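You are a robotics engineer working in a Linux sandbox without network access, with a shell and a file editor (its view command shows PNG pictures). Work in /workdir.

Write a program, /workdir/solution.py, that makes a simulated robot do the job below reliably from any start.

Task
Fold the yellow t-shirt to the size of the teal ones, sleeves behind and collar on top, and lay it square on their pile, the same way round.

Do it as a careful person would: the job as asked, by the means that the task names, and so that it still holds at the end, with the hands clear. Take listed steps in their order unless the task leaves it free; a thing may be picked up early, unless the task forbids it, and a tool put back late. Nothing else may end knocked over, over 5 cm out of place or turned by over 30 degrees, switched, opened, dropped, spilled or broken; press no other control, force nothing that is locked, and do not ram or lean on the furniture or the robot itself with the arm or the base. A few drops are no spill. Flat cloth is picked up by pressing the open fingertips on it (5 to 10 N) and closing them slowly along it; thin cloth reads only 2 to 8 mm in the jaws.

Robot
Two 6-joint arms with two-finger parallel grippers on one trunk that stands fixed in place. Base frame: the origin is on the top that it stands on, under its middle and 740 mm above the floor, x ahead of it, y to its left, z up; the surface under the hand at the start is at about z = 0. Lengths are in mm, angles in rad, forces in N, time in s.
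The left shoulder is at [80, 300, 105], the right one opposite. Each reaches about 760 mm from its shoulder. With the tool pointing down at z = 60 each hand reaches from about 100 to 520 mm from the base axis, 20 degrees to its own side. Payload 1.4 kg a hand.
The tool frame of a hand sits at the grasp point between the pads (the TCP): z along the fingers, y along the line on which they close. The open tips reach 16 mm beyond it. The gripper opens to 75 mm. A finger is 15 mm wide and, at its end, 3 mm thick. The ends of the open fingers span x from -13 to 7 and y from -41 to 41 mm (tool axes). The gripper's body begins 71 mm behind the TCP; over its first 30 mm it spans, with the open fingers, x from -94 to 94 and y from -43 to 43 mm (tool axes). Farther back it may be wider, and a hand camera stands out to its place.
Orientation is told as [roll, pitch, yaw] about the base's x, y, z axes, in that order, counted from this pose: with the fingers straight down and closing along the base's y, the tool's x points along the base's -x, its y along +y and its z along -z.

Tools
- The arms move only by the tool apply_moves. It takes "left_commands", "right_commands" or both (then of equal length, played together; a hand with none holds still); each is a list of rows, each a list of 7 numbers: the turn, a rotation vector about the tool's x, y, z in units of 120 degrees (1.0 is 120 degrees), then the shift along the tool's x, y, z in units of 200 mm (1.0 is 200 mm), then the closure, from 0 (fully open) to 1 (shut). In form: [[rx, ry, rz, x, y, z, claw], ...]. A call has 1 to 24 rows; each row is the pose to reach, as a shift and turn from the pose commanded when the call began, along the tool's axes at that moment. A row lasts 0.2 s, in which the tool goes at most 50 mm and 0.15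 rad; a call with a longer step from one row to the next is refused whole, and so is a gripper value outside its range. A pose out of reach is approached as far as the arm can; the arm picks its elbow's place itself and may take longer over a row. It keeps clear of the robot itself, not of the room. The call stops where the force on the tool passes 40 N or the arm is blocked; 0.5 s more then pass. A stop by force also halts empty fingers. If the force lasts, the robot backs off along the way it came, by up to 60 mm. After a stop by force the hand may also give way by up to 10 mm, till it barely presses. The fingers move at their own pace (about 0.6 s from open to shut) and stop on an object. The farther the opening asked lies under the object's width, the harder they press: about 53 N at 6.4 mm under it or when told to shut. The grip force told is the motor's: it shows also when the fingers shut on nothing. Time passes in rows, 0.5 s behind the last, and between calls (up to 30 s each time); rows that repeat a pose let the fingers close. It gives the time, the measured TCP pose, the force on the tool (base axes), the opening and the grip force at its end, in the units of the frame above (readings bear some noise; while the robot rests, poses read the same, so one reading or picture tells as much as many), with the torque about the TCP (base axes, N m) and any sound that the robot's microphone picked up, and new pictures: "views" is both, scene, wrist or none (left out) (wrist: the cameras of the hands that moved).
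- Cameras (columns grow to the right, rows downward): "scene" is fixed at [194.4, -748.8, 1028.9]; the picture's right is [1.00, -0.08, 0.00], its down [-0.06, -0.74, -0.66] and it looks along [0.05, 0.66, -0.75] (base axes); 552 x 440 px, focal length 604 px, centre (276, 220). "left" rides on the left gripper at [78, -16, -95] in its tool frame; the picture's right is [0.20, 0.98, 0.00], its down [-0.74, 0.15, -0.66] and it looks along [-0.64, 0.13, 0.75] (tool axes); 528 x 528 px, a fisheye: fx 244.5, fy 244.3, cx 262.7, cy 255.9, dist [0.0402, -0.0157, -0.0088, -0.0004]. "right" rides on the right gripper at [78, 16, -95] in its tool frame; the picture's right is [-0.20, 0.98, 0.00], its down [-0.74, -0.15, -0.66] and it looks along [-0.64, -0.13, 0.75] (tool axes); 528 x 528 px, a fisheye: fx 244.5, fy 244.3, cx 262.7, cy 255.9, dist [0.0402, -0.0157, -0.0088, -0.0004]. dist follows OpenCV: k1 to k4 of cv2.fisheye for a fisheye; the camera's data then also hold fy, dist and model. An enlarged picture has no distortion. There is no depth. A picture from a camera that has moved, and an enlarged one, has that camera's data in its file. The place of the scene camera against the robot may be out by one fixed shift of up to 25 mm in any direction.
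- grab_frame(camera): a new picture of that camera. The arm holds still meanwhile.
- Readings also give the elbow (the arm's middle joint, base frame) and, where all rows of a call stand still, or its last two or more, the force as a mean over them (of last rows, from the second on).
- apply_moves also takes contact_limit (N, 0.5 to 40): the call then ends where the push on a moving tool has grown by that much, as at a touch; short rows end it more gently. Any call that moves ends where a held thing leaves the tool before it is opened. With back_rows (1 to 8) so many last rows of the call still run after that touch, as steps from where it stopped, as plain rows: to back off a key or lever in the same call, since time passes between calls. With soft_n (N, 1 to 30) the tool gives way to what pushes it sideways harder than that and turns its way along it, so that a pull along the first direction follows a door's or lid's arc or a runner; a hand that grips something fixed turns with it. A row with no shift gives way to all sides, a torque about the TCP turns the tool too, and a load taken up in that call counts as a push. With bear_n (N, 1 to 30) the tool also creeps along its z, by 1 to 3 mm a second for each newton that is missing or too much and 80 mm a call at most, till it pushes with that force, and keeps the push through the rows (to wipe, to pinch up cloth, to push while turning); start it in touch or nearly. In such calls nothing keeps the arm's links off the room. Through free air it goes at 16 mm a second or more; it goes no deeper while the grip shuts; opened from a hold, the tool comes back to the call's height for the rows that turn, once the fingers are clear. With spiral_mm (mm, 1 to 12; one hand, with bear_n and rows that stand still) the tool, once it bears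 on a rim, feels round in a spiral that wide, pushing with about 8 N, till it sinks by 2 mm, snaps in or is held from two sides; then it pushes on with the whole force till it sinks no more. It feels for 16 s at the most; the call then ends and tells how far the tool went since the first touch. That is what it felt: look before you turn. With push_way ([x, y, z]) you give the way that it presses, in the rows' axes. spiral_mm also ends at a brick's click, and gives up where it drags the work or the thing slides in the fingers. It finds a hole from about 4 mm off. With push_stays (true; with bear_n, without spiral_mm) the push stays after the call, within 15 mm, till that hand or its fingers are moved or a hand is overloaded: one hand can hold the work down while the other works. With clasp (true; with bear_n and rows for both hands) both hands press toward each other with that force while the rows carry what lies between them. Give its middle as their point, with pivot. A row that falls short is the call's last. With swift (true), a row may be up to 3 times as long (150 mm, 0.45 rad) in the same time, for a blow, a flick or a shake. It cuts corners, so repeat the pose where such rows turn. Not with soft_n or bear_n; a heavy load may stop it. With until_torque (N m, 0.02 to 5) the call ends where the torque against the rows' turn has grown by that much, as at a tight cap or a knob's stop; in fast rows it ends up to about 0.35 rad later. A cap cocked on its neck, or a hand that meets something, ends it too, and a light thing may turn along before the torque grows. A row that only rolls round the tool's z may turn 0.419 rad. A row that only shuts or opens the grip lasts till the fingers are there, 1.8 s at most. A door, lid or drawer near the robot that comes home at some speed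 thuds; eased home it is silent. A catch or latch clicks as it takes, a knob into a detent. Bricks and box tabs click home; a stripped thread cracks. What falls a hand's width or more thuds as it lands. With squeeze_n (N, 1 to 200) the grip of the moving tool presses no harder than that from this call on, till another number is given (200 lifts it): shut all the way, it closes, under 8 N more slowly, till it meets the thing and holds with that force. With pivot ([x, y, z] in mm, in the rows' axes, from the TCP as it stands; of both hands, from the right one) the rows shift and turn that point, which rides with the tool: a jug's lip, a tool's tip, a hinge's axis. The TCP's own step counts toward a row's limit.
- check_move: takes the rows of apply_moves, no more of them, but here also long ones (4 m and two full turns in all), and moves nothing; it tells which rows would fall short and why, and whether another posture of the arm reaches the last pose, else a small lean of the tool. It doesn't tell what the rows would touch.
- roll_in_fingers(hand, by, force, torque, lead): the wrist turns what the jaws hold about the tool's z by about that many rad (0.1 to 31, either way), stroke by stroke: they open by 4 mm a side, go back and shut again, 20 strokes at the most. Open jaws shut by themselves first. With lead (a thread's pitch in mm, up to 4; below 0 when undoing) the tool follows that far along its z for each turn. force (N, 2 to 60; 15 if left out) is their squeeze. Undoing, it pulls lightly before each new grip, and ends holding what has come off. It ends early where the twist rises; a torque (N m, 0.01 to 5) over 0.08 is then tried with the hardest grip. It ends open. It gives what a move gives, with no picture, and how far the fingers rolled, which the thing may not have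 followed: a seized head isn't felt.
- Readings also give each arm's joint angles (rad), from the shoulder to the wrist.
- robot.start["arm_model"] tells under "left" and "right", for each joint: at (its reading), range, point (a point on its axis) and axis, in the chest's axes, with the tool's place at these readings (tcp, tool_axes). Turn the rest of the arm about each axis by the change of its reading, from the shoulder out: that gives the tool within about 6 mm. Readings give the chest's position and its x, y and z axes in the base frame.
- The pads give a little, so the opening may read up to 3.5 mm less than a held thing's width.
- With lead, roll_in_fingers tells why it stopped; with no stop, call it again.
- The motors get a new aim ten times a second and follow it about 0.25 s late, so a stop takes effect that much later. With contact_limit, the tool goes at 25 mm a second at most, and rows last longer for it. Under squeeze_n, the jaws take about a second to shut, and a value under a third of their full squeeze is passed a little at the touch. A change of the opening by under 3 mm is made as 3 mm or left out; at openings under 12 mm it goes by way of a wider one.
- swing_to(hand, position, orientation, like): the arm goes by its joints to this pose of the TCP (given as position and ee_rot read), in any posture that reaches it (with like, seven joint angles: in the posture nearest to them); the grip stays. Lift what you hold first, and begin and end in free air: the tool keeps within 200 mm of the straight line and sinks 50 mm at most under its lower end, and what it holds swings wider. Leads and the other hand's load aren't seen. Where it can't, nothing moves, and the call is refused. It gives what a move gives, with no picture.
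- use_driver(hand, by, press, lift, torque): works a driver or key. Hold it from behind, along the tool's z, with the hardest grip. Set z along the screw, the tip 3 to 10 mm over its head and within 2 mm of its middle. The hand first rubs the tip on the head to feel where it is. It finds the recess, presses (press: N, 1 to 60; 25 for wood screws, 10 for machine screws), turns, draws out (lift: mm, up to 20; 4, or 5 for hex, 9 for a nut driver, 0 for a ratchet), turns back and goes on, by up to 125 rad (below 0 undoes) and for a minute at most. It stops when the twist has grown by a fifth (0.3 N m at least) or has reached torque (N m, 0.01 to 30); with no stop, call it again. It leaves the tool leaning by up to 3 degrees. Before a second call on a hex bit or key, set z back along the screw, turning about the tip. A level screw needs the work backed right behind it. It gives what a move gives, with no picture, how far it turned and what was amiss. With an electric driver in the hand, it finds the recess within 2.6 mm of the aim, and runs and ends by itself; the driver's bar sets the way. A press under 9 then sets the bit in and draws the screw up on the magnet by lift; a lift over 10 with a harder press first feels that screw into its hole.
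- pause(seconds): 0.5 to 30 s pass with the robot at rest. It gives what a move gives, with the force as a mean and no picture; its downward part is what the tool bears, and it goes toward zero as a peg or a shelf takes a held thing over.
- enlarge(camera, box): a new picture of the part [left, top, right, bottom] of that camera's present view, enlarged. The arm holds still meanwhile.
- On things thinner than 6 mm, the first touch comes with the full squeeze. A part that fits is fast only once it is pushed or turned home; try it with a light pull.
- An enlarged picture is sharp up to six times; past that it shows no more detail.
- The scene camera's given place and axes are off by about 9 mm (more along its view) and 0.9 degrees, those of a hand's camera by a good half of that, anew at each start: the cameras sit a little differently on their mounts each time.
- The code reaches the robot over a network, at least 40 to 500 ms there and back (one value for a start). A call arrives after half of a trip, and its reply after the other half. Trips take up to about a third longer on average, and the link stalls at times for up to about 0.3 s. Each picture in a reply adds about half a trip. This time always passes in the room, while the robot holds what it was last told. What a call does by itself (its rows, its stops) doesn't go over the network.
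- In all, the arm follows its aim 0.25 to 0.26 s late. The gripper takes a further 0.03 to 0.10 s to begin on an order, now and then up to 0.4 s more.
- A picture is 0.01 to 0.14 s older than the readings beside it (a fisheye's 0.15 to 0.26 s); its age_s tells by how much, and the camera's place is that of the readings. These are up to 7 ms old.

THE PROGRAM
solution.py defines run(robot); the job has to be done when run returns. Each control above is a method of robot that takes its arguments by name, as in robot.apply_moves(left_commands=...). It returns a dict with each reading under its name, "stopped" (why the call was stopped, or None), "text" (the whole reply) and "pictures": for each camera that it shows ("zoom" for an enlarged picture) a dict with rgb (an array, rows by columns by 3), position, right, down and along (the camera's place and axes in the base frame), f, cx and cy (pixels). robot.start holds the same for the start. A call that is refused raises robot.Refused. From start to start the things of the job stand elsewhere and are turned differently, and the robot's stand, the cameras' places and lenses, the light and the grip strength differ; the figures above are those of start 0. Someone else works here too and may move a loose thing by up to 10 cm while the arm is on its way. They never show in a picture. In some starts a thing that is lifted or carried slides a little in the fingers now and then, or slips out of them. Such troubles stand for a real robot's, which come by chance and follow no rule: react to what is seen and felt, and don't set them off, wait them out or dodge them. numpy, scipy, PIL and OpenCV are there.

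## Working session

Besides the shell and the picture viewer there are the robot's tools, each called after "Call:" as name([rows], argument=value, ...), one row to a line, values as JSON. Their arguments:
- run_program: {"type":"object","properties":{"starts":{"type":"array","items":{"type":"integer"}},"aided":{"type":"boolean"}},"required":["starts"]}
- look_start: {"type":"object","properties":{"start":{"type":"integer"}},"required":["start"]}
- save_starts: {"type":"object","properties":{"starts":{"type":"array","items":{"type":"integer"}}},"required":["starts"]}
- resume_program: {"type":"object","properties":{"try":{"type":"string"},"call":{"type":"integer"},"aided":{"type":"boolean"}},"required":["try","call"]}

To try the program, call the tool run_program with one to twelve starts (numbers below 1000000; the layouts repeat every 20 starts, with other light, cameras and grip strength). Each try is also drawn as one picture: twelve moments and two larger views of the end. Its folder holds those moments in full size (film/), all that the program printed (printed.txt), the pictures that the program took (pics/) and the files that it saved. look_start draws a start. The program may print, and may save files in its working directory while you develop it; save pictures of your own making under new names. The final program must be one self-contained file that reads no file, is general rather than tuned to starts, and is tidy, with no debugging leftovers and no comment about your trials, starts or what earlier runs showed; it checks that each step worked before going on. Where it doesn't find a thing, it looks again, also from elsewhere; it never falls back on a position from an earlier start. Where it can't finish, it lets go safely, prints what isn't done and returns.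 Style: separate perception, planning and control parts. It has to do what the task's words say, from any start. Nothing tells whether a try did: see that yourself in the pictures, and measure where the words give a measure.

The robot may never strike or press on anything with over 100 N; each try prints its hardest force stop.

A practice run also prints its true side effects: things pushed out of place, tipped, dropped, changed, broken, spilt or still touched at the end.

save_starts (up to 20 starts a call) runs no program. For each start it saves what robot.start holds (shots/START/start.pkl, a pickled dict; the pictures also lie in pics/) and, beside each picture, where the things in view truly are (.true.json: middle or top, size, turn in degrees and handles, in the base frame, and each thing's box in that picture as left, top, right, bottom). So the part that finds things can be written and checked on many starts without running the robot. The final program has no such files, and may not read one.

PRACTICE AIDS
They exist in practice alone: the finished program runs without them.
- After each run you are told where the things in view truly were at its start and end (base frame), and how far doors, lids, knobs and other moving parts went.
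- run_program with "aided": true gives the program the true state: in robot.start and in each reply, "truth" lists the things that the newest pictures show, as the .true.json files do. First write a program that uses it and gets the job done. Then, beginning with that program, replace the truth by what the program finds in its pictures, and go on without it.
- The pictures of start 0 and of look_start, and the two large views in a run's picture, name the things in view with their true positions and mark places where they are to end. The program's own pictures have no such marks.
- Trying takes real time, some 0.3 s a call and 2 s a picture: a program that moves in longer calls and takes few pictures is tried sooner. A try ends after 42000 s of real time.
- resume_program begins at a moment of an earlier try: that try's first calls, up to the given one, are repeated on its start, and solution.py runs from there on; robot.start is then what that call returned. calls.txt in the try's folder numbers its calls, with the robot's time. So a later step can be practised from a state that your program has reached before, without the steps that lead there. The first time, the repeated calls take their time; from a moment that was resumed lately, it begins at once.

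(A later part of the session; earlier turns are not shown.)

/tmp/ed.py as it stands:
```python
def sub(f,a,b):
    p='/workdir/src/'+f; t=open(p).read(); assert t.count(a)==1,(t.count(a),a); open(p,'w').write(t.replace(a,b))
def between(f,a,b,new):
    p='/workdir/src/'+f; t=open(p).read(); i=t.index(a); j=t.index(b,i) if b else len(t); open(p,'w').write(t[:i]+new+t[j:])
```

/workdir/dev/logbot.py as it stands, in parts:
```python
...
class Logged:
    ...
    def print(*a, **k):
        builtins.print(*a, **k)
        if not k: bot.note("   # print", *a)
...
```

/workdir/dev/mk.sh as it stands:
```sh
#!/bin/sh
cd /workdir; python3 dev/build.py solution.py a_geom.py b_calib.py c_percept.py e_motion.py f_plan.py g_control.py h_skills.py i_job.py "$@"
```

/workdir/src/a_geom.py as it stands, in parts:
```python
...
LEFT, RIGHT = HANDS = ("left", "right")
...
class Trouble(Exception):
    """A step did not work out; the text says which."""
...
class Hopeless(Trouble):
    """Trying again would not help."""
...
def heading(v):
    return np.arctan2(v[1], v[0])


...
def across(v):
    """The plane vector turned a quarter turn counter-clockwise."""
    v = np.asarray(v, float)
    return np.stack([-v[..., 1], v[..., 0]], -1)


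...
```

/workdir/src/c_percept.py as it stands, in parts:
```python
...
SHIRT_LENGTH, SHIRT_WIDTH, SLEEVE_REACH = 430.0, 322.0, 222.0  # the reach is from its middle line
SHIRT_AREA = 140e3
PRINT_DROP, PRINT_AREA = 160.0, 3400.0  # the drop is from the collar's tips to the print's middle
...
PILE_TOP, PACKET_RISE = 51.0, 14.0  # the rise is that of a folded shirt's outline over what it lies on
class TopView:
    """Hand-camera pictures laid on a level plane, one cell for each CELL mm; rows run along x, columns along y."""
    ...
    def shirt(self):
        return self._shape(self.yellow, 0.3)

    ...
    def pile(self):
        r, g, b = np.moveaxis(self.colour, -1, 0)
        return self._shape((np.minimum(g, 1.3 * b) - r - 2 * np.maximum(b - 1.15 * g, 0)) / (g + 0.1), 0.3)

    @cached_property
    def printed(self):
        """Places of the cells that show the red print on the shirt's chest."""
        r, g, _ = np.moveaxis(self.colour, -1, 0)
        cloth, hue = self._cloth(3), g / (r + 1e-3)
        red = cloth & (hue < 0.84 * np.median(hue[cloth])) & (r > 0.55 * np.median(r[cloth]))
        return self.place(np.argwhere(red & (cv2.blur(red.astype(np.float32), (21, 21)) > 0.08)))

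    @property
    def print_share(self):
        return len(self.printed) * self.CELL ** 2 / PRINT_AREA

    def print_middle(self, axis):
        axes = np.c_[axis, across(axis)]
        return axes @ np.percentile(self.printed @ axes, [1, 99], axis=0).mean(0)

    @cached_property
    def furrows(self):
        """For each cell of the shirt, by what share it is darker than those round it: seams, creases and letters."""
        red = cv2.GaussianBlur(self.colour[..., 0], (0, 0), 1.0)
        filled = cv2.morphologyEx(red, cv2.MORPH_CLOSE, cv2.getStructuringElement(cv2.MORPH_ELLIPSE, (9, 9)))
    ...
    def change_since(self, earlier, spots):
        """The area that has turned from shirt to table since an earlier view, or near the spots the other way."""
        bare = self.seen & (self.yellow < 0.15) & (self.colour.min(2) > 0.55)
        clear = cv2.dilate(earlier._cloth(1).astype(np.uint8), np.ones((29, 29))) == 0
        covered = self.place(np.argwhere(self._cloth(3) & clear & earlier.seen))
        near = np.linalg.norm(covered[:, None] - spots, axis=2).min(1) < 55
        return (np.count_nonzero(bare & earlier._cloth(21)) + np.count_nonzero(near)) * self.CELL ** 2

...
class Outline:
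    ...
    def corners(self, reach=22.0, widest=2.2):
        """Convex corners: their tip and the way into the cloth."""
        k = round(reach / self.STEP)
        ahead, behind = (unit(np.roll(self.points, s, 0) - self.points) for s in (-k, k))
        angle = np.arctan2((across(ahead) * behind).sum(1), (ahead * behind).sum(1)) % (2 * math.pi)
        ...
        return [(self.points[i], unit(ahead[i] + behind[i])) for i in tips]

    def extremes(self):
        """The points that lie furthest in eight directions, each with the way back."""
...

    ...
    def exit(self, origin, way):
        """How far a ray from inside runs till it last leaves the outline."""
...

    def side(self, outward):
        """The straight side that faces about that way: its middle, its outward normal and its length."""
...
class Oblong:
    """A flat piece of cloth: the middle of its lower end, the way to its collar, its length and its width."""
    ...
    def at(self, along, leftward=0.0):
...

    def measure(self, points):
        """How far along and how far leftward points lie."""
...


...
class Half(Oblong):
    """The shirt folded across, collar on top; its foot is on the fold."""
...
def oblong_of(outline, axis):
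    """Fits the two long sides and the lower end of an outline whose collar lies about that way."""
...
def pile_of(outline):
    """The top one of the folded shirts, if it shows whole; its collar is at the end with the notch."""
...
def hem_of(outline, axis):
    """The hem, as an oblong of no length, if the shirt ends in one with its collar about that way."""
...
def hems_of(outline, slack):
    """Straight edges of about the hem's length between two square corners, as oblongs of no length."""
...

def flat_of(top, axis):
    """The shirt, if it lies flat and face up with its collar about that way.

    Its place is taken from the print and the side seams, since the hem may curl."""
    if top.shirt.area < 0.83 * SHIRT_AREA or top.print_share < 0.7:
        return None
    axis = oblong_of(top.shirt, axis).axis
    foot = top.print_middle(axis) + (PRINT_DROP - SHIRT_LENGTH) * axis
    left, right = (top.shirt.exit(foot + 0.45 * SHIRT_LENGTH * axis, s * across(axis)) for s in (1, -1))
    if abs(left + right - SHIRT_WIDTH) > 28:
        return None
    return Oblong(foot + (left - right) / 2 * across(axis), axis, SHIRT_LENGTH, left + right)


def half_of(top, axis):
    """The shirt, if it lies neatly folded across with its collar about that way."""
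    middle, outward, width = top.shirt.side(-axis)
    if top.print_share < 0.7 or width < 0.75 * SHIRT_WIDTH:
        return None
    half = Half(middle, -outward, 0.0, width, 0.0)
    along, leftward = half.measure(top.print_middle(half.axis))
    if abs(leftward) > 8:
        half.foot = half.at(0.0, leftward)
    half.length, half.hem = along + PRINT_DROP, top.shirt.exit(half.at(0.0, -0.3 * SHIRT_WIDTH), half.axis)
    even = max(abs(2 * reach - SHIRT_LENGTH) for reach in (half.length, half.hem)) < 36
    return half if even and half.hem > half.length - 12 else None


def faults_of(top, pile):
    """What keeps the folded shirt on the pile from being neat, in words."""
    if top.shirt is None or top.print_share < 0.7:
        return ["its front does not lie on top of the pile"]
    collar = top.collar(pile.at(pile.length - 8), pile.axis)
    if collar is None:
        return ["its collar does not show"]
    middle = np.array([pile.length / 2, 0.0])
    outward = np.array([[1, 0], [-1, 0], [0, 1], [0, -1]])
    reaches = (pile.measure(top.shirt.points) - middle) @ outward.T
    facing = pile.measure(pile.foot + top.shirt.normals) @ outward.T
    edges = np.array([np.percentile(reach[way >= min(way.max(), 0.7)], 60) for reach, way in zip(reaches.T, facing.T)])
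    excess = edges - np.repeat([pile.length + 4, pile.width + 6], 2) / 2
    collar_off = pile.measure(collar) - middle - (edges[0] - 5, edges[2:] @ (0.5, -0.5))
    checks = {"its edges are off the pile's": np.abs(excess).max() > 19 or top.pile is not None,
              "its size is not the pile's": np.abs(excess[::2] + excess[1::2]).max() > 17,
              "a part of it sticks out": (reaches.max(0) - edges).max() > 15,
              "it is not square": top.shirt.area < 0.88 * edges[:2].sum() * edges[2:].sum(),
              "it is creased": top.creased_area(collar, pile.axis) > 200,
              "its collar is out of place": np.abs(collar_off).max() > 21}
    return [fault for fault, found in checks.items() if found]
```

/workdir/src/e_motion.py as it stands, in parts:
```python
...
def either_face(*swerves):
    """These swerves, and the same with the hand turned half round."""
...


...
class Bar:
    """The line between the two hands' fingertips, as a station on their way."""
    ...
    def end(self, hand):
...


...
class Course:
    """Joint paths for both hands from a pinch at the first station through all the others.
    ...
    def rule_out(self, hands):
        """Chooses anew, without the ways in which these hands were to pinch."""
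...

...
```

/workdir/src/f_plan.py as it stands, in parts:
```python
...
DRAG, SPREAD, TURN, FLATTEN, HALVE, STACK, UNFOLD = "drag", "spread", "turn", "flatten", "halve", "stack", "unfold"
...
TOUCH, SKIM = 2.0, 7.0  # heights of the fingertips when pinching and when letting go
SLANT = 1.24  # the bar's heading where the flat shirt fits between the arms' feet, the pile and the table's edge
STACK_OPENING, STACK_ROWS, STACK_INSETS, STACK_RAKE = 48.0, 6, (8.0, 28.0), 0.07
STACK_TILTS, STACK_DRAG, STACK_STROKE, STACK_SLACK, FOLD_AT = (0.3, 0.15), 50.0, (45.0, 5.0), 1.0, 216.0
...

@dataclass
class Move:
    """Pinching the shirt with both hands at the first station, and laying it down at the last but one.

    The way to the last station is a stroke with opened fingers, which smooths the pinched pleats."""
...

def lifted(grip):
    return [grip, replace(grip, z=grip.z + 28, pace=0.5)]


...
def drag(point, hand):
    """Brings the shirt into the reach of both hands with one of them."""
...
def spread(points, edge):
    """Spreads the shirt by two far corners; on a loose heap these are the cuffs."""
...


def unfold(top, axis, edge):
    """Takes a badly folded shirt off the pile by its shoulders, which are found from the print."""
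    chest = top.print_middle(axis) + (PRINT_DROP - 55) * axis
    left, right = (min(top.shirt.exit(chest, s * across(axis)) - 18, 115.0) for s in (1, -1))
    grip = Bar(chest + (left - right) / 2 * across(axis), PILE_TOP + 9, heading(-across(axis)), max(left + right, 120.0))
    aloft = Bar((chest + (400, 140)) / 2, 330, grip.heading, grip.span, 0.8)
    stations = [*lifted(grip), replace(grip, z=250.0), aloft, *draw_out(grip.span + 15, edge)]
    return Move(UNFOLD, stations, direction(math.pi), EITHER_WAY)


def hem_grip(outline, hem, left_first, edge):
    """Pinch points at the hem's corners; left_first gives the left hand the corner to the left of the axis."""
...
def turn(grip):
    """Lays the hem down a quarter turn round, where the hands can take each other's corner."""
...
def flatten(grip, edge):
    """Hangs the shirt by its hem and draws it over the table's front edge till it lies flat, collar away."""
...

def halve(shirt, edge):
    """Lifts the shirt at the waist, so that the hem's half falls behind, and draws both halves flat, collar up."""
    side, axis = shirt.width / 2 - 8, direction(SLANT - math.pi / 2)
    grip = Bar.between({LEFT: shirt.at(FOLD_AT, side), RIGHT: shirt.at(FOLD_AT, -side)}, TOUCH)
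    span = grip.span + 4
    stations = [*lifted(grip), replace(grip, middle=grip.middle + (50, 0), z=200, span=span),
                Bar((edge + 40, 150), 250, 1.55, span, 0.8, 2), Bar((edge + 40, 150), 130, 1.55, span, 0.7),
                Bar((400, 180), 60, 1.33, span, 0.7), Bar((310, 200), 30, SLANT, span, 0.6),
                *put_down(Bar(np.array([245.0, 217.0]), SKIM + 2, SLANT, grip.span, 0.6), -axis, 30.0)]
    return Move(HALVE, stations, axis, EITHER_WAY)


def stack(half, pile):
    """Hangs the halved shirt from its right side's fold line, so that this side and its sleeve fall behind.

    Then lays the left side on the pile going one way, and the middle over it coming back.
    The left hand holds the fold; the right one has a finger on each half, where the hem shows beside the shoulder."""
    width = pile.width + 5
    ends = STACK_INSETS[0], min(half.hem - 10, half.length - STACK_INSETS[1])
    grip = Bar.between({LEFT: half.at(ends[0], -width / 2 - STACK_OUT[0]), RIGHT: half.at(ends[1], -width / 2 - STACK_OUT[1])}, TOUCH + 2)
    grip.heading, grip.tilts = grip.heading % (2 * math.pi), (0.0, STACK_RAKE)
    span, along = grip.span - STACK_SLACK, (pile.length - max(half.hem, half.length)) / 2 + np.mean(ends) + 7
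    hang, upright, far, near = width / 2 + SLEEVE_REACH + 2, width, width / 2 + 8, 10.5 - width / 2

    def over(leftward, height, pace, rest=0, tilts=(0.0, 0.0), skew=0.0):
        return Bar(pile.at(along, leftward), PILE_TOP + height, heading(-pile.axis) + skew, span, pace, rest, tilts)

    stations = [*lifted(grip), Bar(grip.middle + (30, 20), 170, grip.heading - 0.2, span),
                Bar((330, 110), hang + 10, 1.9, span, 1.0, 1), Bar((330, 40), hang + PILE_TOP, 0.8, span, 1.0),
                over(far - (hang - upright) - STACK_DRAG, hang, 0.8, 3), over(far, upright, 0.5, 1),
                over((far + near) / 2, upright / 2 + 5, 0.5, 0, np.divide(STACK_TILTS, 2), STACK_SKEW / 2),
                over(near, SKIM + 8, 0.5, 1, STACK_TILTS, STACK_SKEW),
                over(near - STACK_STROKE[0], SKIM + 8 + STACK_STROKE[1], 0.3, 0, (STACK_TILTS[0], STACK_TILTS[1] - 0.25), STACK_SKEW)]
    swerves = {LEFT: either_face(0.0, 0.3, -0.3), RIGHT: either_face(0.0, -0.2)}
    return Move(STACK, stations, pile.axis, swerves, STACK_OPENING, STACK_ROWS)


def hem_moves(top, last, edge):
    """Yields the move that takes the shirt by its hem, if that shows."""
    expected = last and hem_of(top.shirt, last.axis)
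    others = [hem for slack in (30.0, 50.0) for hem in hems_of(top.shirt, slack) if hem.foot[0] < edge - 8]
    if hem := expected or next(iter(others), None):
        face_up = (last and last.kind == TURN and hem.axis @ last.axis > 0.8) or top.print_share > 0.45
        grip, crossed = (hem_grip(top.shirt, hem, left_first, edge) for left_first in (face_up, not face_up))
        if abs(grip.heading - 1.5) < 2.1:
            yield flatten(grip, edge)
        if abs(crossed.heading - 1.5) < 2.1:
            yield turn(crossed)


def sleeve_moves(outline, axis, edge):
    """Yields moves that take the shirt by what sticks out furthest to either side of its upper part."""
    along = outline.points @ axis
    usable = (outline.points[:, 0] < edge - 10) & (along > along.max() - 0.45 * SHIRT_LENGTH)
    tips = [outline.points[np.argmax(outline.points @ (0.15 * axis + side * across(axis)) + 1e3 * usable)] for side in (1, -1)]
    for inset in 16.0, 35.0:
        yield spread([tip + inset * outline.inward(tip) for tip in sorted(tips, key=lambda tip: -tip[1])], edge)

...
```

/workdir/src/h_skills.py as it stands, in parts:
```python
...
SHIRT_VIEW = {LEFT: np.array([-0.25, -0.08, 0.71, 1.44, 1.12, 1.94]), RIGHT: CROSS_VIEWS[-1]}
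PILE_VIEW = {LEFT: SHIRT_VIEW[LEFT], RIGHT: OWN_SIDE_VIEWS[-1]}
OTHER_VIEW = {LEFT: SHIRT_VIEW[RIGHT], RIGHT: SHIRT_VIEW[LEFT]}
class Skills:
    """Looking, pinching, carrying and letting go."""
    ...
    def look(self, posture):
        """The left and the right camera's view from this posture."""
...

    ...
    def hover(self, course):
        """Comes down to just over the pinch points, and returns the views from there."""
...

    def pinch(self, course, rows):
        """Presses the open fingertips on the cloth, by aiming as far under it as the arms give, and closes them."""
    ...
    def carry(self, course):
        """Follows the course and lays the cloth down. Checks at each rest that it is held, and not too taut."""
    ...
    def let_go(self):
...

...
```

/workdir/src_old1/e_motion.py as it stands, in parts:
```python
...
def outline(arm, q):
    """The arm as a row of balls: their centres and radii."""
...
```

```bash
cd /workdir; cat src/b_calib.py
```

```text
# --------------------------------------------------------------------------------------
# Perception: cameras and their calibration
# --------------------------------------------------------------------------------------

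SHUT_HAND_OUTLINE = [[(265, 222), (175, 345), (112, 378), (115, 450), (160, 480), (160, 528), (325, 528),
                      (330, 480), (405, 450), (405, 410), (355, 400), (345, 345)]]
OPEN_HAND_OUTLINE = [[(188, 208), (40, 335), (100, 420), (165, 415), (195, 212)],
                     [(335, 232), (310, 400), (410, 430), (450, 390), (435, 340)],
                     [(95, 390), (450, 385), (410, 470), (325, 490), (325, 528), (160, 528), (110, 460)]]


class View:
    """One picture of a hand's fisheye camera, with the camera's pose."""

    def __init__(self, reply, hand, kinematics):
        picture = reply["pictures"][hand]
        self.hand, self.kinematics = hand, kinematics
        self.rgb = np.ascontiguousarray(picture["rgb"])
        self.grey = cv2.GaussianBlur(self.rgb.astype(np.float32).mean(2), (0, 0), 0.7)
        self.focal = np.array([picture["f"], picture["fy"]])
        self.centre = np.array([picture["cx"], picture["cy"]])
        self.distortion = np.r_[np.asarray(picture["dist"])[::-1], 1.0]
        self.opening = reply[hand + "_gripper_width"]
        self.hidden = self._hidden()
        self.position = np.array(picture["position"], float)
        self.axes = Rotation.from_matrix(np.array([picture[k] for k in ("right", "down", "along")]).T).as_matrix()
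        self.q = np.array(reply[hand + "_joint angles"])[JOINTS]
        self.sag = kinematics.sag(self.q)
        tcp, tool = kinematics.nominal.forward(self.q)
        self.mount = tool.T @ (self.position - tcp), tool.T @ self.axes

    def _hidden(self):
        """Pixels behind the camera's own hand or outside the lens's circle."""
        rows, cols = self.grey.shape
        mask = np.zeros((rows, cols), np.uint8)
        for outline in SHUT_HAND_OUTLINE if self.opening < 10 else OPEN_HAND_OUTLINE:
            cv2.fillPoly(mask, [np.array(outline)], 1)
        mask = cv2.dilate(mask if self.hand == LEFT else mask[:, ::-1].copy(), np.ones((29, 29)))
        v, u = np.mgrid[:rows, :cols]
        mask[np.hypot(u - self.centre[0], v - self.centre[1]) > 1.08 * self.focal[0]] = 1
        mask[:3] = mask[-3:] = mask[:, :3] = mask[:, -3:] = 1
        return mask

    def correct(self, mount_error):
        """Sets the camera's pose from the amended arm model and the shift and turn of its mount."""
        self.tcp, self.tool = self.kinematics.forward(self.q + self.kinematics.offset + self.sag)
        self.position = self.tcp + self.tool @ (self.mount[0] + mount_error[:3])
        self.axes = self.tool @ self.mount[1] @ turned(mount_error[3:])

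    def project(self, points, axes=None):
        v = (np.asarray(points, float) - self.position) @ (self.axes if axes is None else axes)
        r = np.hypot(v[..., 0], v[..., 1]) + 1e-9
        theta = np.minimum(np.arctan2(r, v[..., 2]), 1.4)
        return v[..., :2] * (theta * np.polyval(self.distortion, theta ** 2) / r)[..., None] * self.focal + self.centre

    def rays(self, pixels):
        m = (np.asarray(pixels, float) - self.centre) / self.focal
        bent = theta = np.linalg.norm(m, axis=-1, keepdims=True) + 1e-9
        for _ in range(5):
            theta = bent / np.polyval(self.distortion, theta ** 2)
        return np.concatenate([m * np.sin(theta) / bent, np.cos(theta)], -1) @ self.axes.T

    def on_plane(self, pixels, z):
        rays = self.rays(pixels)
        return self.position + rays * ((z - self.position[2]) / rays[..., 2:])


def sample(image, pixels, order=1):
    return map_coordinates(image, [pixels[..., 1], pixels[..., 0]], order=order, mode="nearest")


def softened(gaps, scale):
    """Residuals whose squares grow only linearly beyond the scale, so that outliers count less."""
    return gaps / (1 + (gaps / scale) ** 2) ** 0.25


class Calibration:
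    """Finds each arm's errors and its camera's mount from the arms' foot plates,
    the straightness of the table's front edge and the hand's own fingertips."""

    # For each arm: joint offsets, the foot's shift and tilt, the camera mount's shift and turn.
    USUAL = np.r_[np.radians([0.0, 2.35, -1.28, -0.95, 0.0, 0.0]), 4.0, 0.0, 1.0, 0.0, -0.017, np.zeros(6)]
    SPREAD = np.r_[np.radians([0.6, 0.6, 0.5, 2.5, 1.5, 1.8]), 10.0, 2.0, 2.0, 0.004, 0.008,
                   5.0, 4.0, 5.0, 0.007, 0.007, 0.007]
    WOBBLE = np.array([0.5, 0.5, 0.5, 0.0015, 0.0015, 0.0015])  # of a camera's pose from one posture to the next
    PIXEL_NOISE = 0.25
    PLATE = (35.0, 100.0)  # half the depth and half the width of a foot plate
    TIP_CORNER = (3.7, 2.6, 16.0)  # a fingertip's visible corner: tool x, y beyond the jaw's face, z

    def __init__(self, kinematics):
        self.kinematics = kinematics
        self.table_edge = None  # x at y = 0, and slant
        self.edges, self.tips = {}, []
        self._adopt({hand: self.USUAL for hand in HANDS})
        deep, wide = self.PLATE
        marks = []
        for arm, s in itertools.product(kinematics.values(), (1, -1)):
            x, y = arm.nominal.base
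            marks += [(x + deep, y + s * k, 1, 0) for k in np.linspace(46, wide - 12, 6)]
            marks += [(x - deep, y + s * k, -1, 0) for k in np.linspace(62, wide - 12, 3)]
            marks += [(x + k, y + s * wide, 0, s) for k in np.linspace(11 - deep, deep - 11, 7)]
        self.plate_marks = np.array(marks)

    def _adopt(self, errors):
        self.errors = errors
        for hand in HANDS:
            self.kinematics[hand].amend(errors[hand][:11])

    def _place(self, view):
        view.correct(self.errors[view.hand][11:])

    def _marks(self, edge):
        """Points on the landmarks' edges, the way to their brighter side, and which are the plates'."""
        y = np.arange(-660.0, 661.0, 40.0)
        marks = np.vstack([self.plate_marks, np.c_[edge[0] + edge[1] * y, y, -np.ones_like(y), 0 * y]])
        zero = np.zeros(len(marks))
        return np.c_[marks[:, :2], zero], np.c_[marks[:, 2:], zero], np.arange(len(marks)) < len(self.plate_marks)

    @staticmethod
    def _normals(view, points, bright, axes):
        pixels = view.project(points, axes)
        normals = unit(across(view.project(points + np.cross(bright, UP), axes) - pixels))
        towards = np.sum(normals * (view.project(points + bright, axes) - pixels), -1, keepdims=True)
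        return pixels, normals * np.sign(towards)

    def _search(self, view, span):
        """The camera's axes, turned by up to span, under which the landmarks best meet the picture's edges."""
        blurred = cv2.GaussianBlur(view.grey, (0, 0), 2.0)
        slope = np.dstack([cv2.Sobel(blurred, cv2.CV_32F, 1, 0), cv2.Sobel(blurred, cv2.CV_32F, 0, 1)])
        slope[view.hidden > 0] = 0

        def scores(edge, plates, candidates):
            points, bright, is_plate = self._marks(edge)
            points, bright = points[is_plate == plates], bright[is_plate == plates]
            normals = self._normals(view, points, bright, view.axes)[1]
            pixels = np.clip(view.project(points, candidates).round().astype(int), 0, len(slope) - 1)
            return np.clip((slope[pixels[..., 1], pixels[..., 0]] * normals).sum(-1), -20, 70).sum(-1)

        steps = np.arange(-span, span + 1e-6, 0.014)
        candidates = turned(np.array(list(itertools.product(steps, repeat=3)))) @ view.axes
        known = self.table_edge is not None
        edges = [self.table_edge] if known else [np.array([x, 0.0]) for x in np.arange(350.0, 760.0, 6.0)]
        on_plates = scores(edges[0], True, candidates)
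        best = np.argsort(-on_plates)[:len(candidates) if known else 300]
        total = np.array([on_plates[best] + scores(edge, False, candidates[best]) for edge in edges])
        i, j = np.unravel_index(total.argmax(), total.shape)
        self.table_edge = edges[i]
        return candidates[best[j]]

    def _measure(self, view, axes, span):
        """For each landmark in sight: its index, the pixel of the edge found near it and that edge's normal."""
        points, bright, _ = self._marks(self.table_edge)
        pixels, normals = self._normals(view, points, bright, axes)
        steps = np.arange(-span - 1.0, span + 1.01, 0.5)
        lines = pixels[:, None] + steps[:, None] * normals[:, None]
        profile = sample(view.grey, lines)
        rise = profile[:, 4:] - profile[:, :-4]
        peak, row = rise.argmax(1), np.arange(len(points))
        inner = np.clip(peak, 1, rise.shape[1] - 2)
        a, b, c = (rise[row, inner + k] for k in (-1, 0, 1))
        shift = steps[2:-2][inner] + 0.25 * (a - c) / np.minimum(a - 2 * b + c, -1e-6)
        good = (peak == inner) & (b > 14) & ~sample(view.hidden, lines, 0).any(1)
        good &= np.linalg.norm(points - view.position, axis=1) < 950
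        return row[good], (pixels + shift[:, None] * normals)[good], normals[good]

    def _tip_corners(self, view):
        x, beyond, z = self.TIP_CORNER
        return view.tcp + np.array([[x, s * (view.opening / 2 + beyond), z] for s in (1, -1)]) @ view.tool.T

    def add_fingertips(self, view):
        """Uses the open fingertips, where they stand out dark against the table."""
        self._place(view)
        brightness = cv2.GaussianBlur(view.rgb.max(2).astype(np.float32), (0, 0), 0.7)
        for k, pixel in enumerate(view.project(self._tip_corners(view))):
            u, v = pixel.astype(int) - 24
            window = brightness[v:v + 68, u:u + 49]
            dark, light = np.percentile(window, [2, 60])
            labels = cv2.connectedComponents((window < (dark + light) / 2).astype(np.uint8))[1]
            rows, cols = np.nonzero((labels == np.bincount(labels[-1], labels[-1] > 0).argmax()) & (labels > 0))
            if light - dark > 40 and len(rows) and rows.min() > 1:
                self.tips.append((view, k, np.array([u + cols[rows <= rows.min() + 2].mean(), v + rows.min()])))

    @staticmethod
    def _gaps(view, points, found):
        index, pixels, normals = found
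        return np.sum((view.project(points[index]) - pixels) * normals, 1)

    def _align(self, view, spans, freedom):
        """Moves the camera alone till the landmarks fit.

        Returns the edges that fit then, and weights for their gaps that allow for the camera's wobble."""
        points, position, axes = self._marks(self.table_edge)[0], view.position, view.axes

        def gaps(x):
            move = x * self.WOBBLE
            view.position, view.axes = position + move[:3], turned(move[3:]) @ axes
            return self._gaps(view, points, found)

        def residuals(x):
            return np.r_[x / freedom, softened(gaps(x), max(span / 4, 1))]

        x = np.zeros(6)
        for span in spans:
            found = self._measure(view, view.axes, span)
            x = least_squares(residuals, x, max_nfev=6).x
            misfit = gaps(x)
        found = [part[np.abs(misfit) < 0.7] for part in found]
        wobble = np.array([gaps(x + e) for e in np.eye(6)]) - gaps(x)
        noise = wobble.T @ wobble + self.PIXEL_NOISE ** 2 * np.eye(wobble.shape[1])
        return found, np.linalg.inv(np.linalg.cholesky(noise))

    def _solve(self):
        scale = np.r_[self.SPREAD, self.SPREAD, 100.0, 0.002]
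        prior = np.r_[self.USUAL, self.USUAL, self.table_edge[0], 0.0]

        def residuals(x):
            values = prior + x * scale
            self._adopt(dict(zip(HANDS, values[:-2].reshape(2, -1))))
            self.table_edge = values[-2:]
            points = self._marks(self.table_edge)[0]
            for view in {*self.edges, *(tip[0] for tip in self.tips)}:
                self._place(view)
            gaps = [weights @ self._gaps(view, points, found) for view, (found, weights) in self.edges.items()]
            gaps += [view.project(self._tip_corners(view)[k]) - pixel for view, k, pixel in self.tips]
            return np.r_[x, softened(np.concatenate(gaps), 2.0)]

        start = (np.r_[self.errors[LEFT], self.errors[RIGHT], self.table_edge] - prior) / scale
        residuals(least_squares(residuals, start, max_nfev=5).x)

    def solve(self, wide_views, other_views):
        """Returns the share of the views that agree with the solution. The wide views need no good first guess."""
        for k, view in enumerate(wide_views):
            self._place(view)
            found = self._measure(view, self._search(view, 0.14 if k < 2 else 0.098), 5)
            self.edges[view] = found, np.eye(len(found[0]))
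            self._solve()
        for view in wide_views + other_views:
            fits = []
            for search in (False, True):
                self._place(view)
                if search:
                    view.axes = self._search(view, 0.056)
                fits.append(self._align(view, (12, 8, 5, 3), 30))
            self.edges[view] = max(fits, key=lambda fit: len(fit[1]))
        self._solve()
        for view in self.edges:
            self.edges[view] = self._align(view, (5, 3), 10)
        self._solve()
        points = self._marks(self.table_edge)[0]
        return np.mean([len(found[0]) > 10 and np.median(np.abs(self._gaps(view, points, found))) < 1.2
                        for view, (found, _) in self.edges.items()])

    def view(self, reply, hand):
        """A calibrated view, trimmed on the landmarks that it shows."""
        view = View(reply, hand, self.kinematics[hand])
        self._place(view)
        self._align(view, (4, 3), 0.5)
        return view
```

```bash
cd /workdir; cp -r src src_old8; cat /tmp/ed.py; cat > /tmp/e1.py <<'EOF'
exec(open('/tmp/ed.py').read())
# perception
between('c_percept.py','def flat_of(top, axis):','def faults_of(','''def flat_of(top, axis):
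    """The shirt, if it lies flat and face up with its collar about that way and its print in the middle.

    Its place is taken from the print and the side seams, since the hem may curl."""
    if top.shirt.area < 0.86 * SHIRT_AREA or top.print_share < 0.7:
        return None
    axis = oblong_of(top.shirt, axis).axis
    foot = top.print_middle(axis) + (PRINT_DROP - SHIRT_LENGTH) * axis
    sides = np.array([[top.shirt.exit(foot + share * SHIRT_LENGTH * axis, s * across(axis)) for s in (1, -1)]
                      for share in (0.25, 0.45)])
    if np.abs(sides - SHIRT_WIDTH / 2).max() > 14:
        return None
    left, right = sides[-1]
    return Oblong(foot + (left - right) / 2 * across(axis), axis, SHIRT_LENGTH, left + right)


def half_of(top, axis):
    """The shirt, if it lies smoothly folded across with its collar about that way."""
    middle, outward, width = top.shirt.side(-axis)
    if top.print_share < 0.7 or width < 0.88 * SHIRT_WIDTH:
        return None
    half = Half(middle, -outward, 0.0, width, 0.0)
    along, leftward = half.measure(top.print_middle(half.axis))
    if abs(leftward) > 8:
        half.foot = half.at(0.0, leftward)
    half.length, half.hem = along + PRINT_DROP, top.shirt.exit(half.at(0.0, -0.3 * SHIRT_WIDTH), half.axis)
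    return half if abs(leftward) < 16 and abs(half.length + half.hem - SHIRT_LENGTH) < 20 else None


''')
# planning
between('f_plan.py','STACK_OPENING, STACK_ROWS','\n\n@dataclass\nclass Move','')
sub('f_plan.py','def halve(shirt, edge):','def halve(shirt, waist, edge):')
sub('f_plan.py','shirt.at(FOLD_AT, side), RIGHT: shirt.at(FOLD_AT, -side)','shirt.at(waist, side), RIGHT: shirt.at(waist, -side)')
between('f_plan.py','    width = pile.width + 5\n',None,'''    width = pile.width + 5
    ends = 8.0, min(half.hem - 10, half.length - 28)
    grip = Bar.between({LEFT: half.at(ends[0], -width / 2), RIGHT: half.at(ends[1], -width / 2 - 7)}, TOUCH + 2)
    grip.heading, grip.tilts = grip.heading % (2 * math.pi), (0.0, 0.07)
    span, along = grip.span - 1, (pile.length - max(half.hem, half.length)) / 2 + np.mean(ends) + 7
    hang, far, near = width / 2 + SLEEVE_REACH + 2, width / 2 + 8, 10.5 - width / 2

    def over(leftward, height, pace, rest=0, tilts=(0.0, 0.0), skew=0.0):
        return Bar(pile.at(along, leftward), PILE_TOP + height, heading(-pile.axis) + skew, span, pace, rest, tilts)

    stations = [*lifted(grip), Bar(grip.middle + (30, 20), 170, grip.heading - 0.2, span),
                Bar((330, 110), hang + 10, 1.9, span, 1.0, 1), Bar((330, 40), hang + PILE_TOP, 0.8, span, 1.0),
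                over(far - (hang - width) - 50, hang, 0.8, 3), over(far, width, 0.5, 1),
                over((far + near) / 2, width / 2 + 5, 0.5, 0, (0.15, 0.075), 0.035),
                over(near, SKIM + 8, 0.5, 1, (0.3, 0.15), 0.07), over(near - 45, SKIM + 13, 0.3, 0, (0.3, -0.1), 0.07)]
    swerves = {LEFT: either_face(0.0, 0.3, -0.3), RIGHT: either_face(0.0, -0.2)}
    return Move(STACK, stations, pile.axis, swerves, opening=48.0, closing_rows=6)


class Planner:
    """Offers the moves that fit what is seen and what was done last."""

    HEM_SHOWING = (-12.0, 18.0)  # by how much the hem of an evenly halved shirt may pass its collar

    def __init__(self, edge):
        self.edge = edge  # x of the table's front edge
        self.pile = None
        self.last = None  # the move that left the shirt as it lies, if that is known
        self.waist = SHIRT_LENGTH / 2 + 1  # how far from the hem the shirt is pinched to halve it

    def after(self, *kinds):
        return self.last is not None and self.last.kind in kinds

    def moves(self, top):
        """Yields the moves, those that get furthest first."""
        face_up = top.print_share > 0.45
        yield from self._folding_moves(top)
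        if self.after(STACK):
            if face_up:
                yield unfold(top, self.last.axis, self.edge)
        elif self.after(HALVE, UNFOLD) or self.after(FLATTEN) and face_up:
            yield from self._sleeve_moves(top.shirt)
        elif top.shirt.area > (0.75 if self.after(FLATTEN) else 0.4) * SHIRT_AREA:
            yield from self._hem_moves(top.shirt, face_up)
        yield from self._corner_moves(top.shirt)
        for tip, inward in sorted(top.shirt.extremes(), key=lambda extreme: extreme[0][0]):
            yield from (drag(tip + 20 * inward, hand) for hand in HANDS if tip[0] < self.edge)

    def _folding_moves(self, top):
        """Yields the next fold if the shirt lies well for it. After uneven halves the waist is set right."""
        if self.after(FLATTEN) and (flat := flat_of(top, self.last.axis)):
            yield halve(flat, self.waist, self.edge)
        if self.after(HALVE) and (half := half_of(top, self.last.axis)):
            if self.HEM_SHOWING[0] < half.hem - half.length < self.HEM_SHOWING[1]:
                yield stack(half, self.pile)
            else:
                self.waist -= (half.hem - half.length - np.mean(self.HEM_SHOWING)) / 3

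    def _hem_moves(self, outline, face_up):
        """Yields the moves that take the shirt by its hem, if that shows."""
        expected = self.last and hem_of(outline, self.last.axis)
        others = [hem for slack in (30.0, 50.0) for hem in hems_of(outline, slack) if hem.foot[0] < self.edge - 8]
        if hem := expected or next(iter(others), None):
            face_up = face_up or self.after(TURN) and hem.axis @ self.last.axis > 0.8
            grip, crossed = (hem_grip(outline, hem, left_first, self.edge) for left_first in (face_up, not face_up))
            if abs(grip.heading - 1.5) < 2.1:
                yield flatten(grip, self.edge)
            if abs(crossed.heading - 1.5) < 2.1:
                yield turn(crossed)

    def _sleeve_moves(self, outline):
        """Yields moves that take the shirt by what sticks out furthest to either side of its upper part."""
        axis, points = self.last.axis, outline.points
        usable = (points[:, 0] < self.edge - 10) & (points @ axis > (points @ axis).max() - 0.45 * SHIRT_LENGTH)
        tips = [points[np.argmax(points @ (0.15 * axis + side * across(axis)) + 1e3 * usable)] for side in (1, -1)]
        for inset in 16.0, 35.0:
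            yield spread(leftmost_first(tip + inset * outline.inward(tip) for tip in tips), self.edge)

    def _corner_moves(self, outline):
        """Yields moves that take the shirt by two far corners, but not by the two that it has just been spread by."""
        released = [self.last.stations[-2].end(hand) for hand in HANDS] if self.after(SPREAD) else None
        for tips in outline.corners(), outline.extremes():
            points = leftmost_first(tip + 16 * inward for tip, inward in tips if tip[0] < self.edge - 10)
            for pair in sorted(itertools.combinations(points, 2), key=lambda pair: -math.dist(*pair))[:5]:
                if released is None or max(map(math.dist, pair, released)) > 90:
                    yield spread(pair, self.edge)
''')
sub('f_plan.py','def lifted(grip):','''def leftmost_first(points):
    return sorted(points, key=lambda point: -point[1])


def lifted(grip):''')
open('/workdir/src/i_job.py','w').write('''

# --------------------------------------------------------------------------------------
# The job
# --------------------------------------------------------------------------------------

class Job:
    """Looks, makes the move that fits what it sees, and looks again, till the shirt lies neatly on the pile."""

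    ROUNDS = 24
    ROUNDS_TO_REFOLD = 9

    def __init__(self, robot):
        self.skills = Skills(robot)
        self.planner = None
        self.changes = 0  # how often in a row the shirt seemed to have been moved
        self.misses = 0  # how often in a row a pinch has failed

    def do(self):
        """Returns the faults that the shirt on the pile still has; raises Trouble if it does not get there."""
        self.calibrate()
        planner = self.planner = Planner(self.skills.calibration.table_edge[0])
        for rounds_left in range(self.ROUNDS, -1, -1):
            try:
                top = None
                if planner.after(STACK):
                    top = TopView(self.skills.look(PILE_VIEW)[1:], PILE_TOP + PACKET_RISE)
                    faults = faults_of(top, planner.pile)
                    if not faults or rounds_left < self.ROUNDS_TO_REFOLD:
                        return faults
                    print("Folding the shirt again, as", " and ".join(faults))
                elif planner.last is None or planner.after(HALVE):
                    self.find_pile()
                if rounds_left:
                    self.make_move(top if top and top.shirt else self.find_shirt())
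            except Hopeless:
                raise
            except Trouble as trouble:
                print("Looking again, as", trouble)
                self.skills.let_go()
        raise Hopeless("too many moves went wrong")

    def calibrate(self):
        for _ in range(3):
            with suppress(Trouble):
                if self.skills.calibrate() > 0.6:
                    return
        raise Hopeless("the cameras could not be calibrated")

    def find_pile(self):
        for posture in PILE_VIEW, OTHER_VIEW, SHIRT_VIEW:
            for view in reversed(self.skills.look(posture)):
                if pile := pile_of(TopView([view], PILE_TOP - 3).pile):
                    self.planner.pile = pile
                    return
        if self.planner.pile is None:
            raise Hopeless("the pile is not to be seen")

    def find_shirt(self):
        for posture in SHIRT_VIEW, PILE_VIEW, OTHER_VIEW:
            views = self.skills.look(posture)
            top = TopView(views, 3.0) if self.planner.last else TopView(views, 0.0, strict=True)
            if top.shirt:
                return top
        raise Hopeless("the shirt is not to be seen")

    def approach(self, top):
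        """Goes to the start of the best move that the arms can make; returns it and its course.

        For every two pinches that have failed in a row, one more of the best moves is passed over."""
        passed = 0
        for move in self.planner.moves(top):
            with suppress(OutOfReach):
                course = Course(self.skills.kinematics, move.stations, self.planner.pile, move.swerves)
                if passed < self.misses // 2:
                    passed += 1
                    continue
                while hands := self.skills.approach(course, move.opening):
                    course.rule_out(hands)
                return move, course
        raise Hopeless("the hands cannot take the shirt as it lies")

    def make_move(self, top):
        move, course = self.approach(top)
        skills, grip = self.skills, move.stations[0]
        now = TopView(skills.hover(course), top.z)
        if self.changes < 2 and now.change_since(top, [grip.end(hand) for hand in course.hands]) > 400:
            self.changes += 1
            raise Trouble("the shirt has been moved")
        self.changes, self.misses = 0, self.misses + 1
        skills.pinch(course, move.closing_rows)
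        self.planner.last, self.misses = None, 0
        skills.carry(course)
        self.planner.last = move


def run(robot):
    job = Job(robot)
    try:
        faults = job.do()
    except Trouble as trouble:
        job.skills.let_go()
        print(f"Not done: the shirt is not folded on the pile, as {trouble}.")
    else:
        print(f"Not done: the shirt is on the pile, but {' and '.join(faults)}." if faults else "Done.")
''')
EOF
python3 /tmp/e1.py; tail -c 200 src/h_skills.py | cat -A | tail -4; sed -n 1,14p src/f_plan.py; cat dev/fake.py
```

```text
def sub(f,a,b):
    p='/workdir/src/'+f; t=open(p).read(); assert t.count(a)==1,(t.count(a),a); open(p,'w').write(t.replace(a,b))
def between(f,a,b,new):
    p='/workdir/src/'+f; t=open(p).read(); i=t.index(a); j=t.index(b,i) if b else len(t); open(p,'w').write(t[:i]+new+t[j:])
        self.arms.shift({hand: 30 * UP for hand in HANDS}, pace=0.4)$
        self.arms.shift({hand: np.array([25.0, 0.0, 90.0]) for hand in HANDS}, pace=1)$
$
$
# --------------------------------------------------------------------------------------
# Planning: the moves of the fold, as stations of the bar between the hands
# --------------------------------------------------------------------------------------

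DRAG, SPREAD, TURN, FLATTEN, HALVE, STACK, UNFOLD = "drag", "spread", "turn", "flatten", "halve", "stack", "unfold"
EITHER_WAY = dict.fromkeys(HANDS, either_face(0.0, 0.3, -0.3, 0.6, -0.6))
TOWARD_CORNERS = dict.fromkeys(HANDS, either_face(0.0, -0.25, 0.3, 0.6, 0.9))
TOUCH, SKIM = 2.0, 7.0  # heights of the fingertips when pinching and when letting go
SLANT = 1.24  # the bar's heading where the flat shirt fits between the arms' feet, the pile and the table's edge


@dataclass
class Move:
    """Pinching the shirt with both hands at the first station, and laying it down at the last but one.
# dry run: checks row limits, reach and the paths' clearance without the simulator
import sys,pickle,os,math,json,numpy as np
sys.path.insert(0,'/workdir'); import solution as S
from scipy.spatial.transform import Rotation as Rot
class Fake:
    class Refused(Exception): pass
    def __init__(s,n):
        s.start=pickle.load(open(f'/workdir/shots/{n%20}/start.pkl','rb'))
        s.r=dict(s.start); s.t=0; s.n=n
        s.P={h:(np.array(s.r[h+'_position']),S.from_rpy(s.r[h+'_ee_rot'])) for h in S.HANDS}
        s.K={h:S.Kinematics(s.start['arm_model'][h],np.array([0,0,105.])) for h in s.P}; s.claw={h:0 for h in s.P}
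        s.T={h:S.Kinematics(s.start['arm_model'][h],np.array([0,0,105.])) for h in s.P}
        for k in s.T.values(): k.amend(S.Calibration.USUAL[:11])
    def rep(s):
        for h,(p,R) in s.P.items():
            s.r[h+'_position']=p.round(1).tolist(); s.r[h+'_ee_rot']=S.to_rpy(R).round(3).tolist()
            s.r[h+'_joint angles']=np.insert(s.K[h].inverse(p,R),2,0).tolist(); s.r[h+'_gripper_width']=max(3,75*(1-s.claw[h]))
        s.r['time']=round(s.t,1); s.r['text']=s.text; s.r['stopped']=None; s.r['truth']=None; s.r['pictures']={}; s.text=''
        return dict(s.r)
    text=''
    def swing_to(s,hand,position,orientation,**k):
        s.P[hand]=(np.array(position),S.from_rpy(orientation)); s.t+=1; return s.rep()
    def apply_moves(s,left_commands=None,right_commands=None,swift=False,**k):
        C={'left':left_commands,'right':right_commands}; n=len(left_commands or right_commands); P0=dict(s.P); assert n<=24
        dm=1e9; zm=1e9; st=0; zb=1e9; pole=1e9; pile=1e9; json.dumps(C)
        for i in range(n):
            B={}
            for h,c in C.items():
                r=np.array(c[i]); p=P0[h][0]+P0[h][1]@r[3:6]*200; R=P0[h][1]@Rot.from_rotvec(r[:3]*2*math.pi/3).as_matrix()
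                f=3 if swift else 1
                assert np.linalg.norm(p-s.P[h][0])<=50*f and Rot.from_matrix(R.T@s.P[h][1]).magnitude()<=.15*f,(h,i,np.linalg.norm(p-s.P[h][0]),Rot.from_matrix(R.T@s.P[h][1]).magnitude())
                s.P[h]=(p,R); s.claw[h]=r[6]
                q=s.K[h].inverse(p,R); lim=s.K[h].limits; st=max(st,(lim[:,0]-q).max(),(q-lim[:,1]).max())
                q=s.T[h].true_angles(q); zm=min(zm,s.T[h].tip(q)[2]); B[h]=b=S.hull(s.T[h],q); pole=min(pole,S.gap_to_trunk(s.T[h],b))
                on=(b[:,1]<-60)&(b[:,1]>-310)&(b[:,0]>170)&(b[:,0]<470); pile=min([pile,*(b[on,2]-S.BALL_RADII[on]-51)])
            dm=min(dm,S.gap_between(*B.values()))
            if os.environ.get('L') and st>0.005: print('lim',round(s.t),i,[(s.K[h].inverse(*s.P[h]).round(2),s.P[h][0].round()) for h in B])
            if os.environ.get('V') and min(S.gap_to_trunk(s.T[h],B[h]) for h in B)<22: print('row',i,'t',round(s.t),[(round(S.gap_to_trunk(s.T[h],B[h])),s.P[h][0].round()) for h in B])
        s.text=f'@@ gap {dm:.0f} pole {pole:.0f} tipz {zm:.0f} pile {min(pile,999):.0f} limit {st:.2f}'
        s.t+=0.2*n+0.8; return s.rep()
    def __getattr__(s,n): return lambda **k: s.rep()
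if __name__=='__main__':
    n=int(sys.argv[1]); os.makedirs(f'/tmp/fake_start{n}',exist_ok=True); os.chdir(f'/tmp/fake_start{n}')
    exec(open('/workdir/dev/'+sys.argv[2]).read())
    F=Fake(n); S.run(F)
    import re
    for l in open('log.txt'):
        print(re.sub(r'real \S+ |F\[.*?\] w\S+ g\S+|apply_moves','',l.rstrip())[:200])
```

```bash
cd /workdir; cat > /tmp/e2.py <<'EOF'
exec(open('/tmp/ed.py').read())
sub('c_percept.py','''    def print_middle(self, axis):''','''    @property
    def face_up(self):
        return self.print_share > 0.45

    def print_middle(self, axis):''')
sub('f_plan.py','''    """Takes a badly folded shirt off the pile by its shoulders, which are found from the print."""
    chest = top.print_middle(axis) + (PRINT_DROP - 55) * axis
''','''    """Takes a badly folded shirt off the pile by its shoulders, which are found from the print, or else by its middle."""
    chest = top.print_middle(axis) + (PRINT_DROP - 55) * axis if top.face_up else top.shirt.points.mean(0)
''')
sub('f_plan.py','''        face_up = top.print_share > 0.45
        yield from self._folding_moves(top)
        if self.after(STACK):
            if face_up:
                yield unfold(top, self.last.axis, self.edge)
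        elif self.after(HALVE, UNFOLD) or self.after(FLATTEN) and face_up:''','''        yield from self._folding_moves(top)
        if self.after(STACK):
            yield unfold(top, self.last.axis, self.edge)
        elif self.after(HALVE, UNFOLD) or (self.after(FLATTEN) and top.face_up):''')
sub('f_plan.py','self._hem_moves(top.shirt, face_up)','self._hem_moves(top.shirt, top.face_up)')
sub('f_plan.py','face_up = face_up or self.after(TURN) and hem.axis @ self.last.axis > 0.8','face_up = face_up or (self.after(TURN) and hem.axis @ self.last.axis > 0.8)')
import re
for f in ('a_geom.py','b_calib.py','c_percept.py','e_motion.py','f_plan.py','g_control.py','h_skills.py','i_job.py'):
    p='/workdir/src/'+f; t=open(p).read().strip('\n')+'\n'
    open(p,'w').write(t if f=='a_geom.py' else '\n\n'+t)
p='/workdir/dev/logbot.py'; t=open(p).read()
t=t.replace('J.last','J.planner.last').replace('J.pile','J.planner.pile'); open(p,'w').write(t)
EOF
python3 /tmp/e2.py
cat > dev/e9.py <<'EOF'


VARIANTS = {}


def experiment(bot, wrap_method):
    pass
EOF
dev/mk.sh dev/logbot.py dev/e9.py; cd dev; python3 fake.py 72 f7.py | grep -E "#|Trace|Error" | grep -v "# at" | cut -c1-170; python3 -m pyflakes ../solution.py 2>&1 | head
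```

```text
   # variant None
   # agree 1 [510.   0.]
   # pile Oblong(foot=array([ 414.23, -172.15]), axis=array([-1.  , -0.04]), length=np.float64(212.48511072203522), width=np.float64(170.10957261232315))
   # overview 14 area 27476 print 0.00
   # step spread cost 2.7 gap 37/34 l [360. 262.] swerve 0.30 r [179. 153.] swerve 0.60
   # overview 24 area 104867 print 0.87
   # step turn cost 1.2 gap 44/43 l [467. 317.] swerve -0.00 r [448.  36.] swerve 0.00
   # overview 31 area 79281 print 0.70
   # step flatten cost 4.9 gap 49/47 l [204.  41.] swerve 0.00 r [470.   5.] swerve 0.25
   # overview 39 area 128677 print 1.02 Oblong(foot=array([136.32, 241.25]), axis=array([ 0.96, -0.27]), length=430.0, width=np.float64(313.1280173593885))
   # step halve cost 0.1 gap 66/64 l [385. 325.] swerve 0.00 r [303.  39.] swerve -0.00
   # pile Oblong(foot=array([ 414.23, -172.15]), axis=array([-1.  , -0.04]), length=np.float64(212.48511072203522), width=np.float64(170.10957261232315))
   # overview 48 area 76141 print 1.08 Half(foot=array([219.68, 227.83]), axis=array([ 0.96, -0.29]), length=np.float64(214.35110352548944), width=314.0, hem=np.float64(2
   # step stack cost 1.5 gap 38/37 l [202. 142.] swerve 0.00 r [370.  83.] swerve 0.00
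   # final 58 ["its edges are off the pile's", "its size is not the pile's", 'its collar is out of place']
   # print Folding the shirt again, as its edges are off the pile's and its size is not the pile's and its collar is out of place
   # step unfold cost 1.1 gap 39/37 l [ 241. -106.] swerve -0.00 r [ 247. -267.] swerve 0.00
   # overview 69 area 27476 print 0.00
   # step spread cost 0.7 gap 54/44 l [286. 293.] swerve 0.30 r [217. 130.] swerve -0.00
   # overview 79 area 104867 print 0.87
   # step turn cost 1.2 gap 44/43 l [467. 317.] swerve -0.00 r [448.  36.] swerve 0.00
   # overview 86 area 79281 print 0.70
   # step flatten cost 4.9 gap 49/47 l [204.  41.] swerve 0.00 r [470.   5.] swerve 0.25
   # overview 94 area 128677 print 1.02 Oblong(foot=array([136.32, 241.25]), axis=array([ 0.96, -0.27]), length=430.0, width=np.float64(313.1280173593885))
   # step halve cost 0.1 gap 66/64 l [385. 325.] swerve 0.00 r [303.  39.] swerve -0.00
   # pile Oblong(foot=array([ 414.23, -172.15]), axis=array([-1.  , -0.04]), length=np.float64(212.48511072203522), width=np.float64(170.10957261232315))
   # overview 103 area 76141 print 1.08 Half(foot=array([219.68, 227.83]), axis=array([ 0.96, -0.29]), length=np.float64(214.35110352548944), width=314.0, hem=np.float64(
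   # step stack cost 1.5 gap 38/37 l [202. 142.] swerve 0.00 r [370.  83.] swerve 0.00
   # final 113 ["its edges are off the pile's", "its size is not the pile's", 'its collar is out of place']
   # print Folding the shirt again, as its edges are off the pile's and its size is not the pile's and its collar is out of place
   # step unfold cost 1.1 gap 39/37 l [ 241. -106.] swerve -0.00 r [ 247. -267.] swerve 0.00
   # overview 124 area 27476 print 0.00
   # step spread cost 0.7 gap 54/44 l [286. 293.] swerve 0.30 r [217. 130.] swerve -0.00
   # overview 134 area 104867 print 0.87
   # step turn cost 1.2 gap 44/43 l [467. 317.] swerve -0.00 r [448.  36.] swerve 0.00
   # overview 141 area 79281 print 0.70
   # step flatten cost 4.9 gap 49/47 l [204.  41.] swerve 0.00 r [470.   5.] swerve 0.25
   # overview 149 area 128677 print 1.02 Oblong(foot=array([136.32, 241.25]), axis=array([ 0.96, -0.27]), length=430.0, width=np.float64(313.1280173593885))
   # step halve cost 0.1 gap 66/64 l [385. 325.] swerve 0.00 r [303.  39.] swerve -0.00
   # pile Oblong(foot=array([ 414.23, -172.15]), axis=array([-1.  , -0.04]), length=np.float64(212.48511072203522), width=np.float64(170.10957261232315))
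   # overview 158 area 76141 print 1.08 Half(foot=array([219.68, 227.83]), axis=array([ 0.96, -0.29]), length=np.float64(214.35110352548944), width=314.0, hem=np.float64(
   # step stack cost 1.5 gap 38/37 l [202. 142.] swerve 0.00 r [370.  83.] swerve 0.00
   # final 168 ["its edges are off the pile's", "its size is not the pile's", 'its collar is out of place']
   # print Not done: the shirt is on the pile, but its edges are off the pile's and its size is not the pile's and its collar is out of place.
   # print sim 169 calls, real 42
python3.13: No module named pyflakes
```

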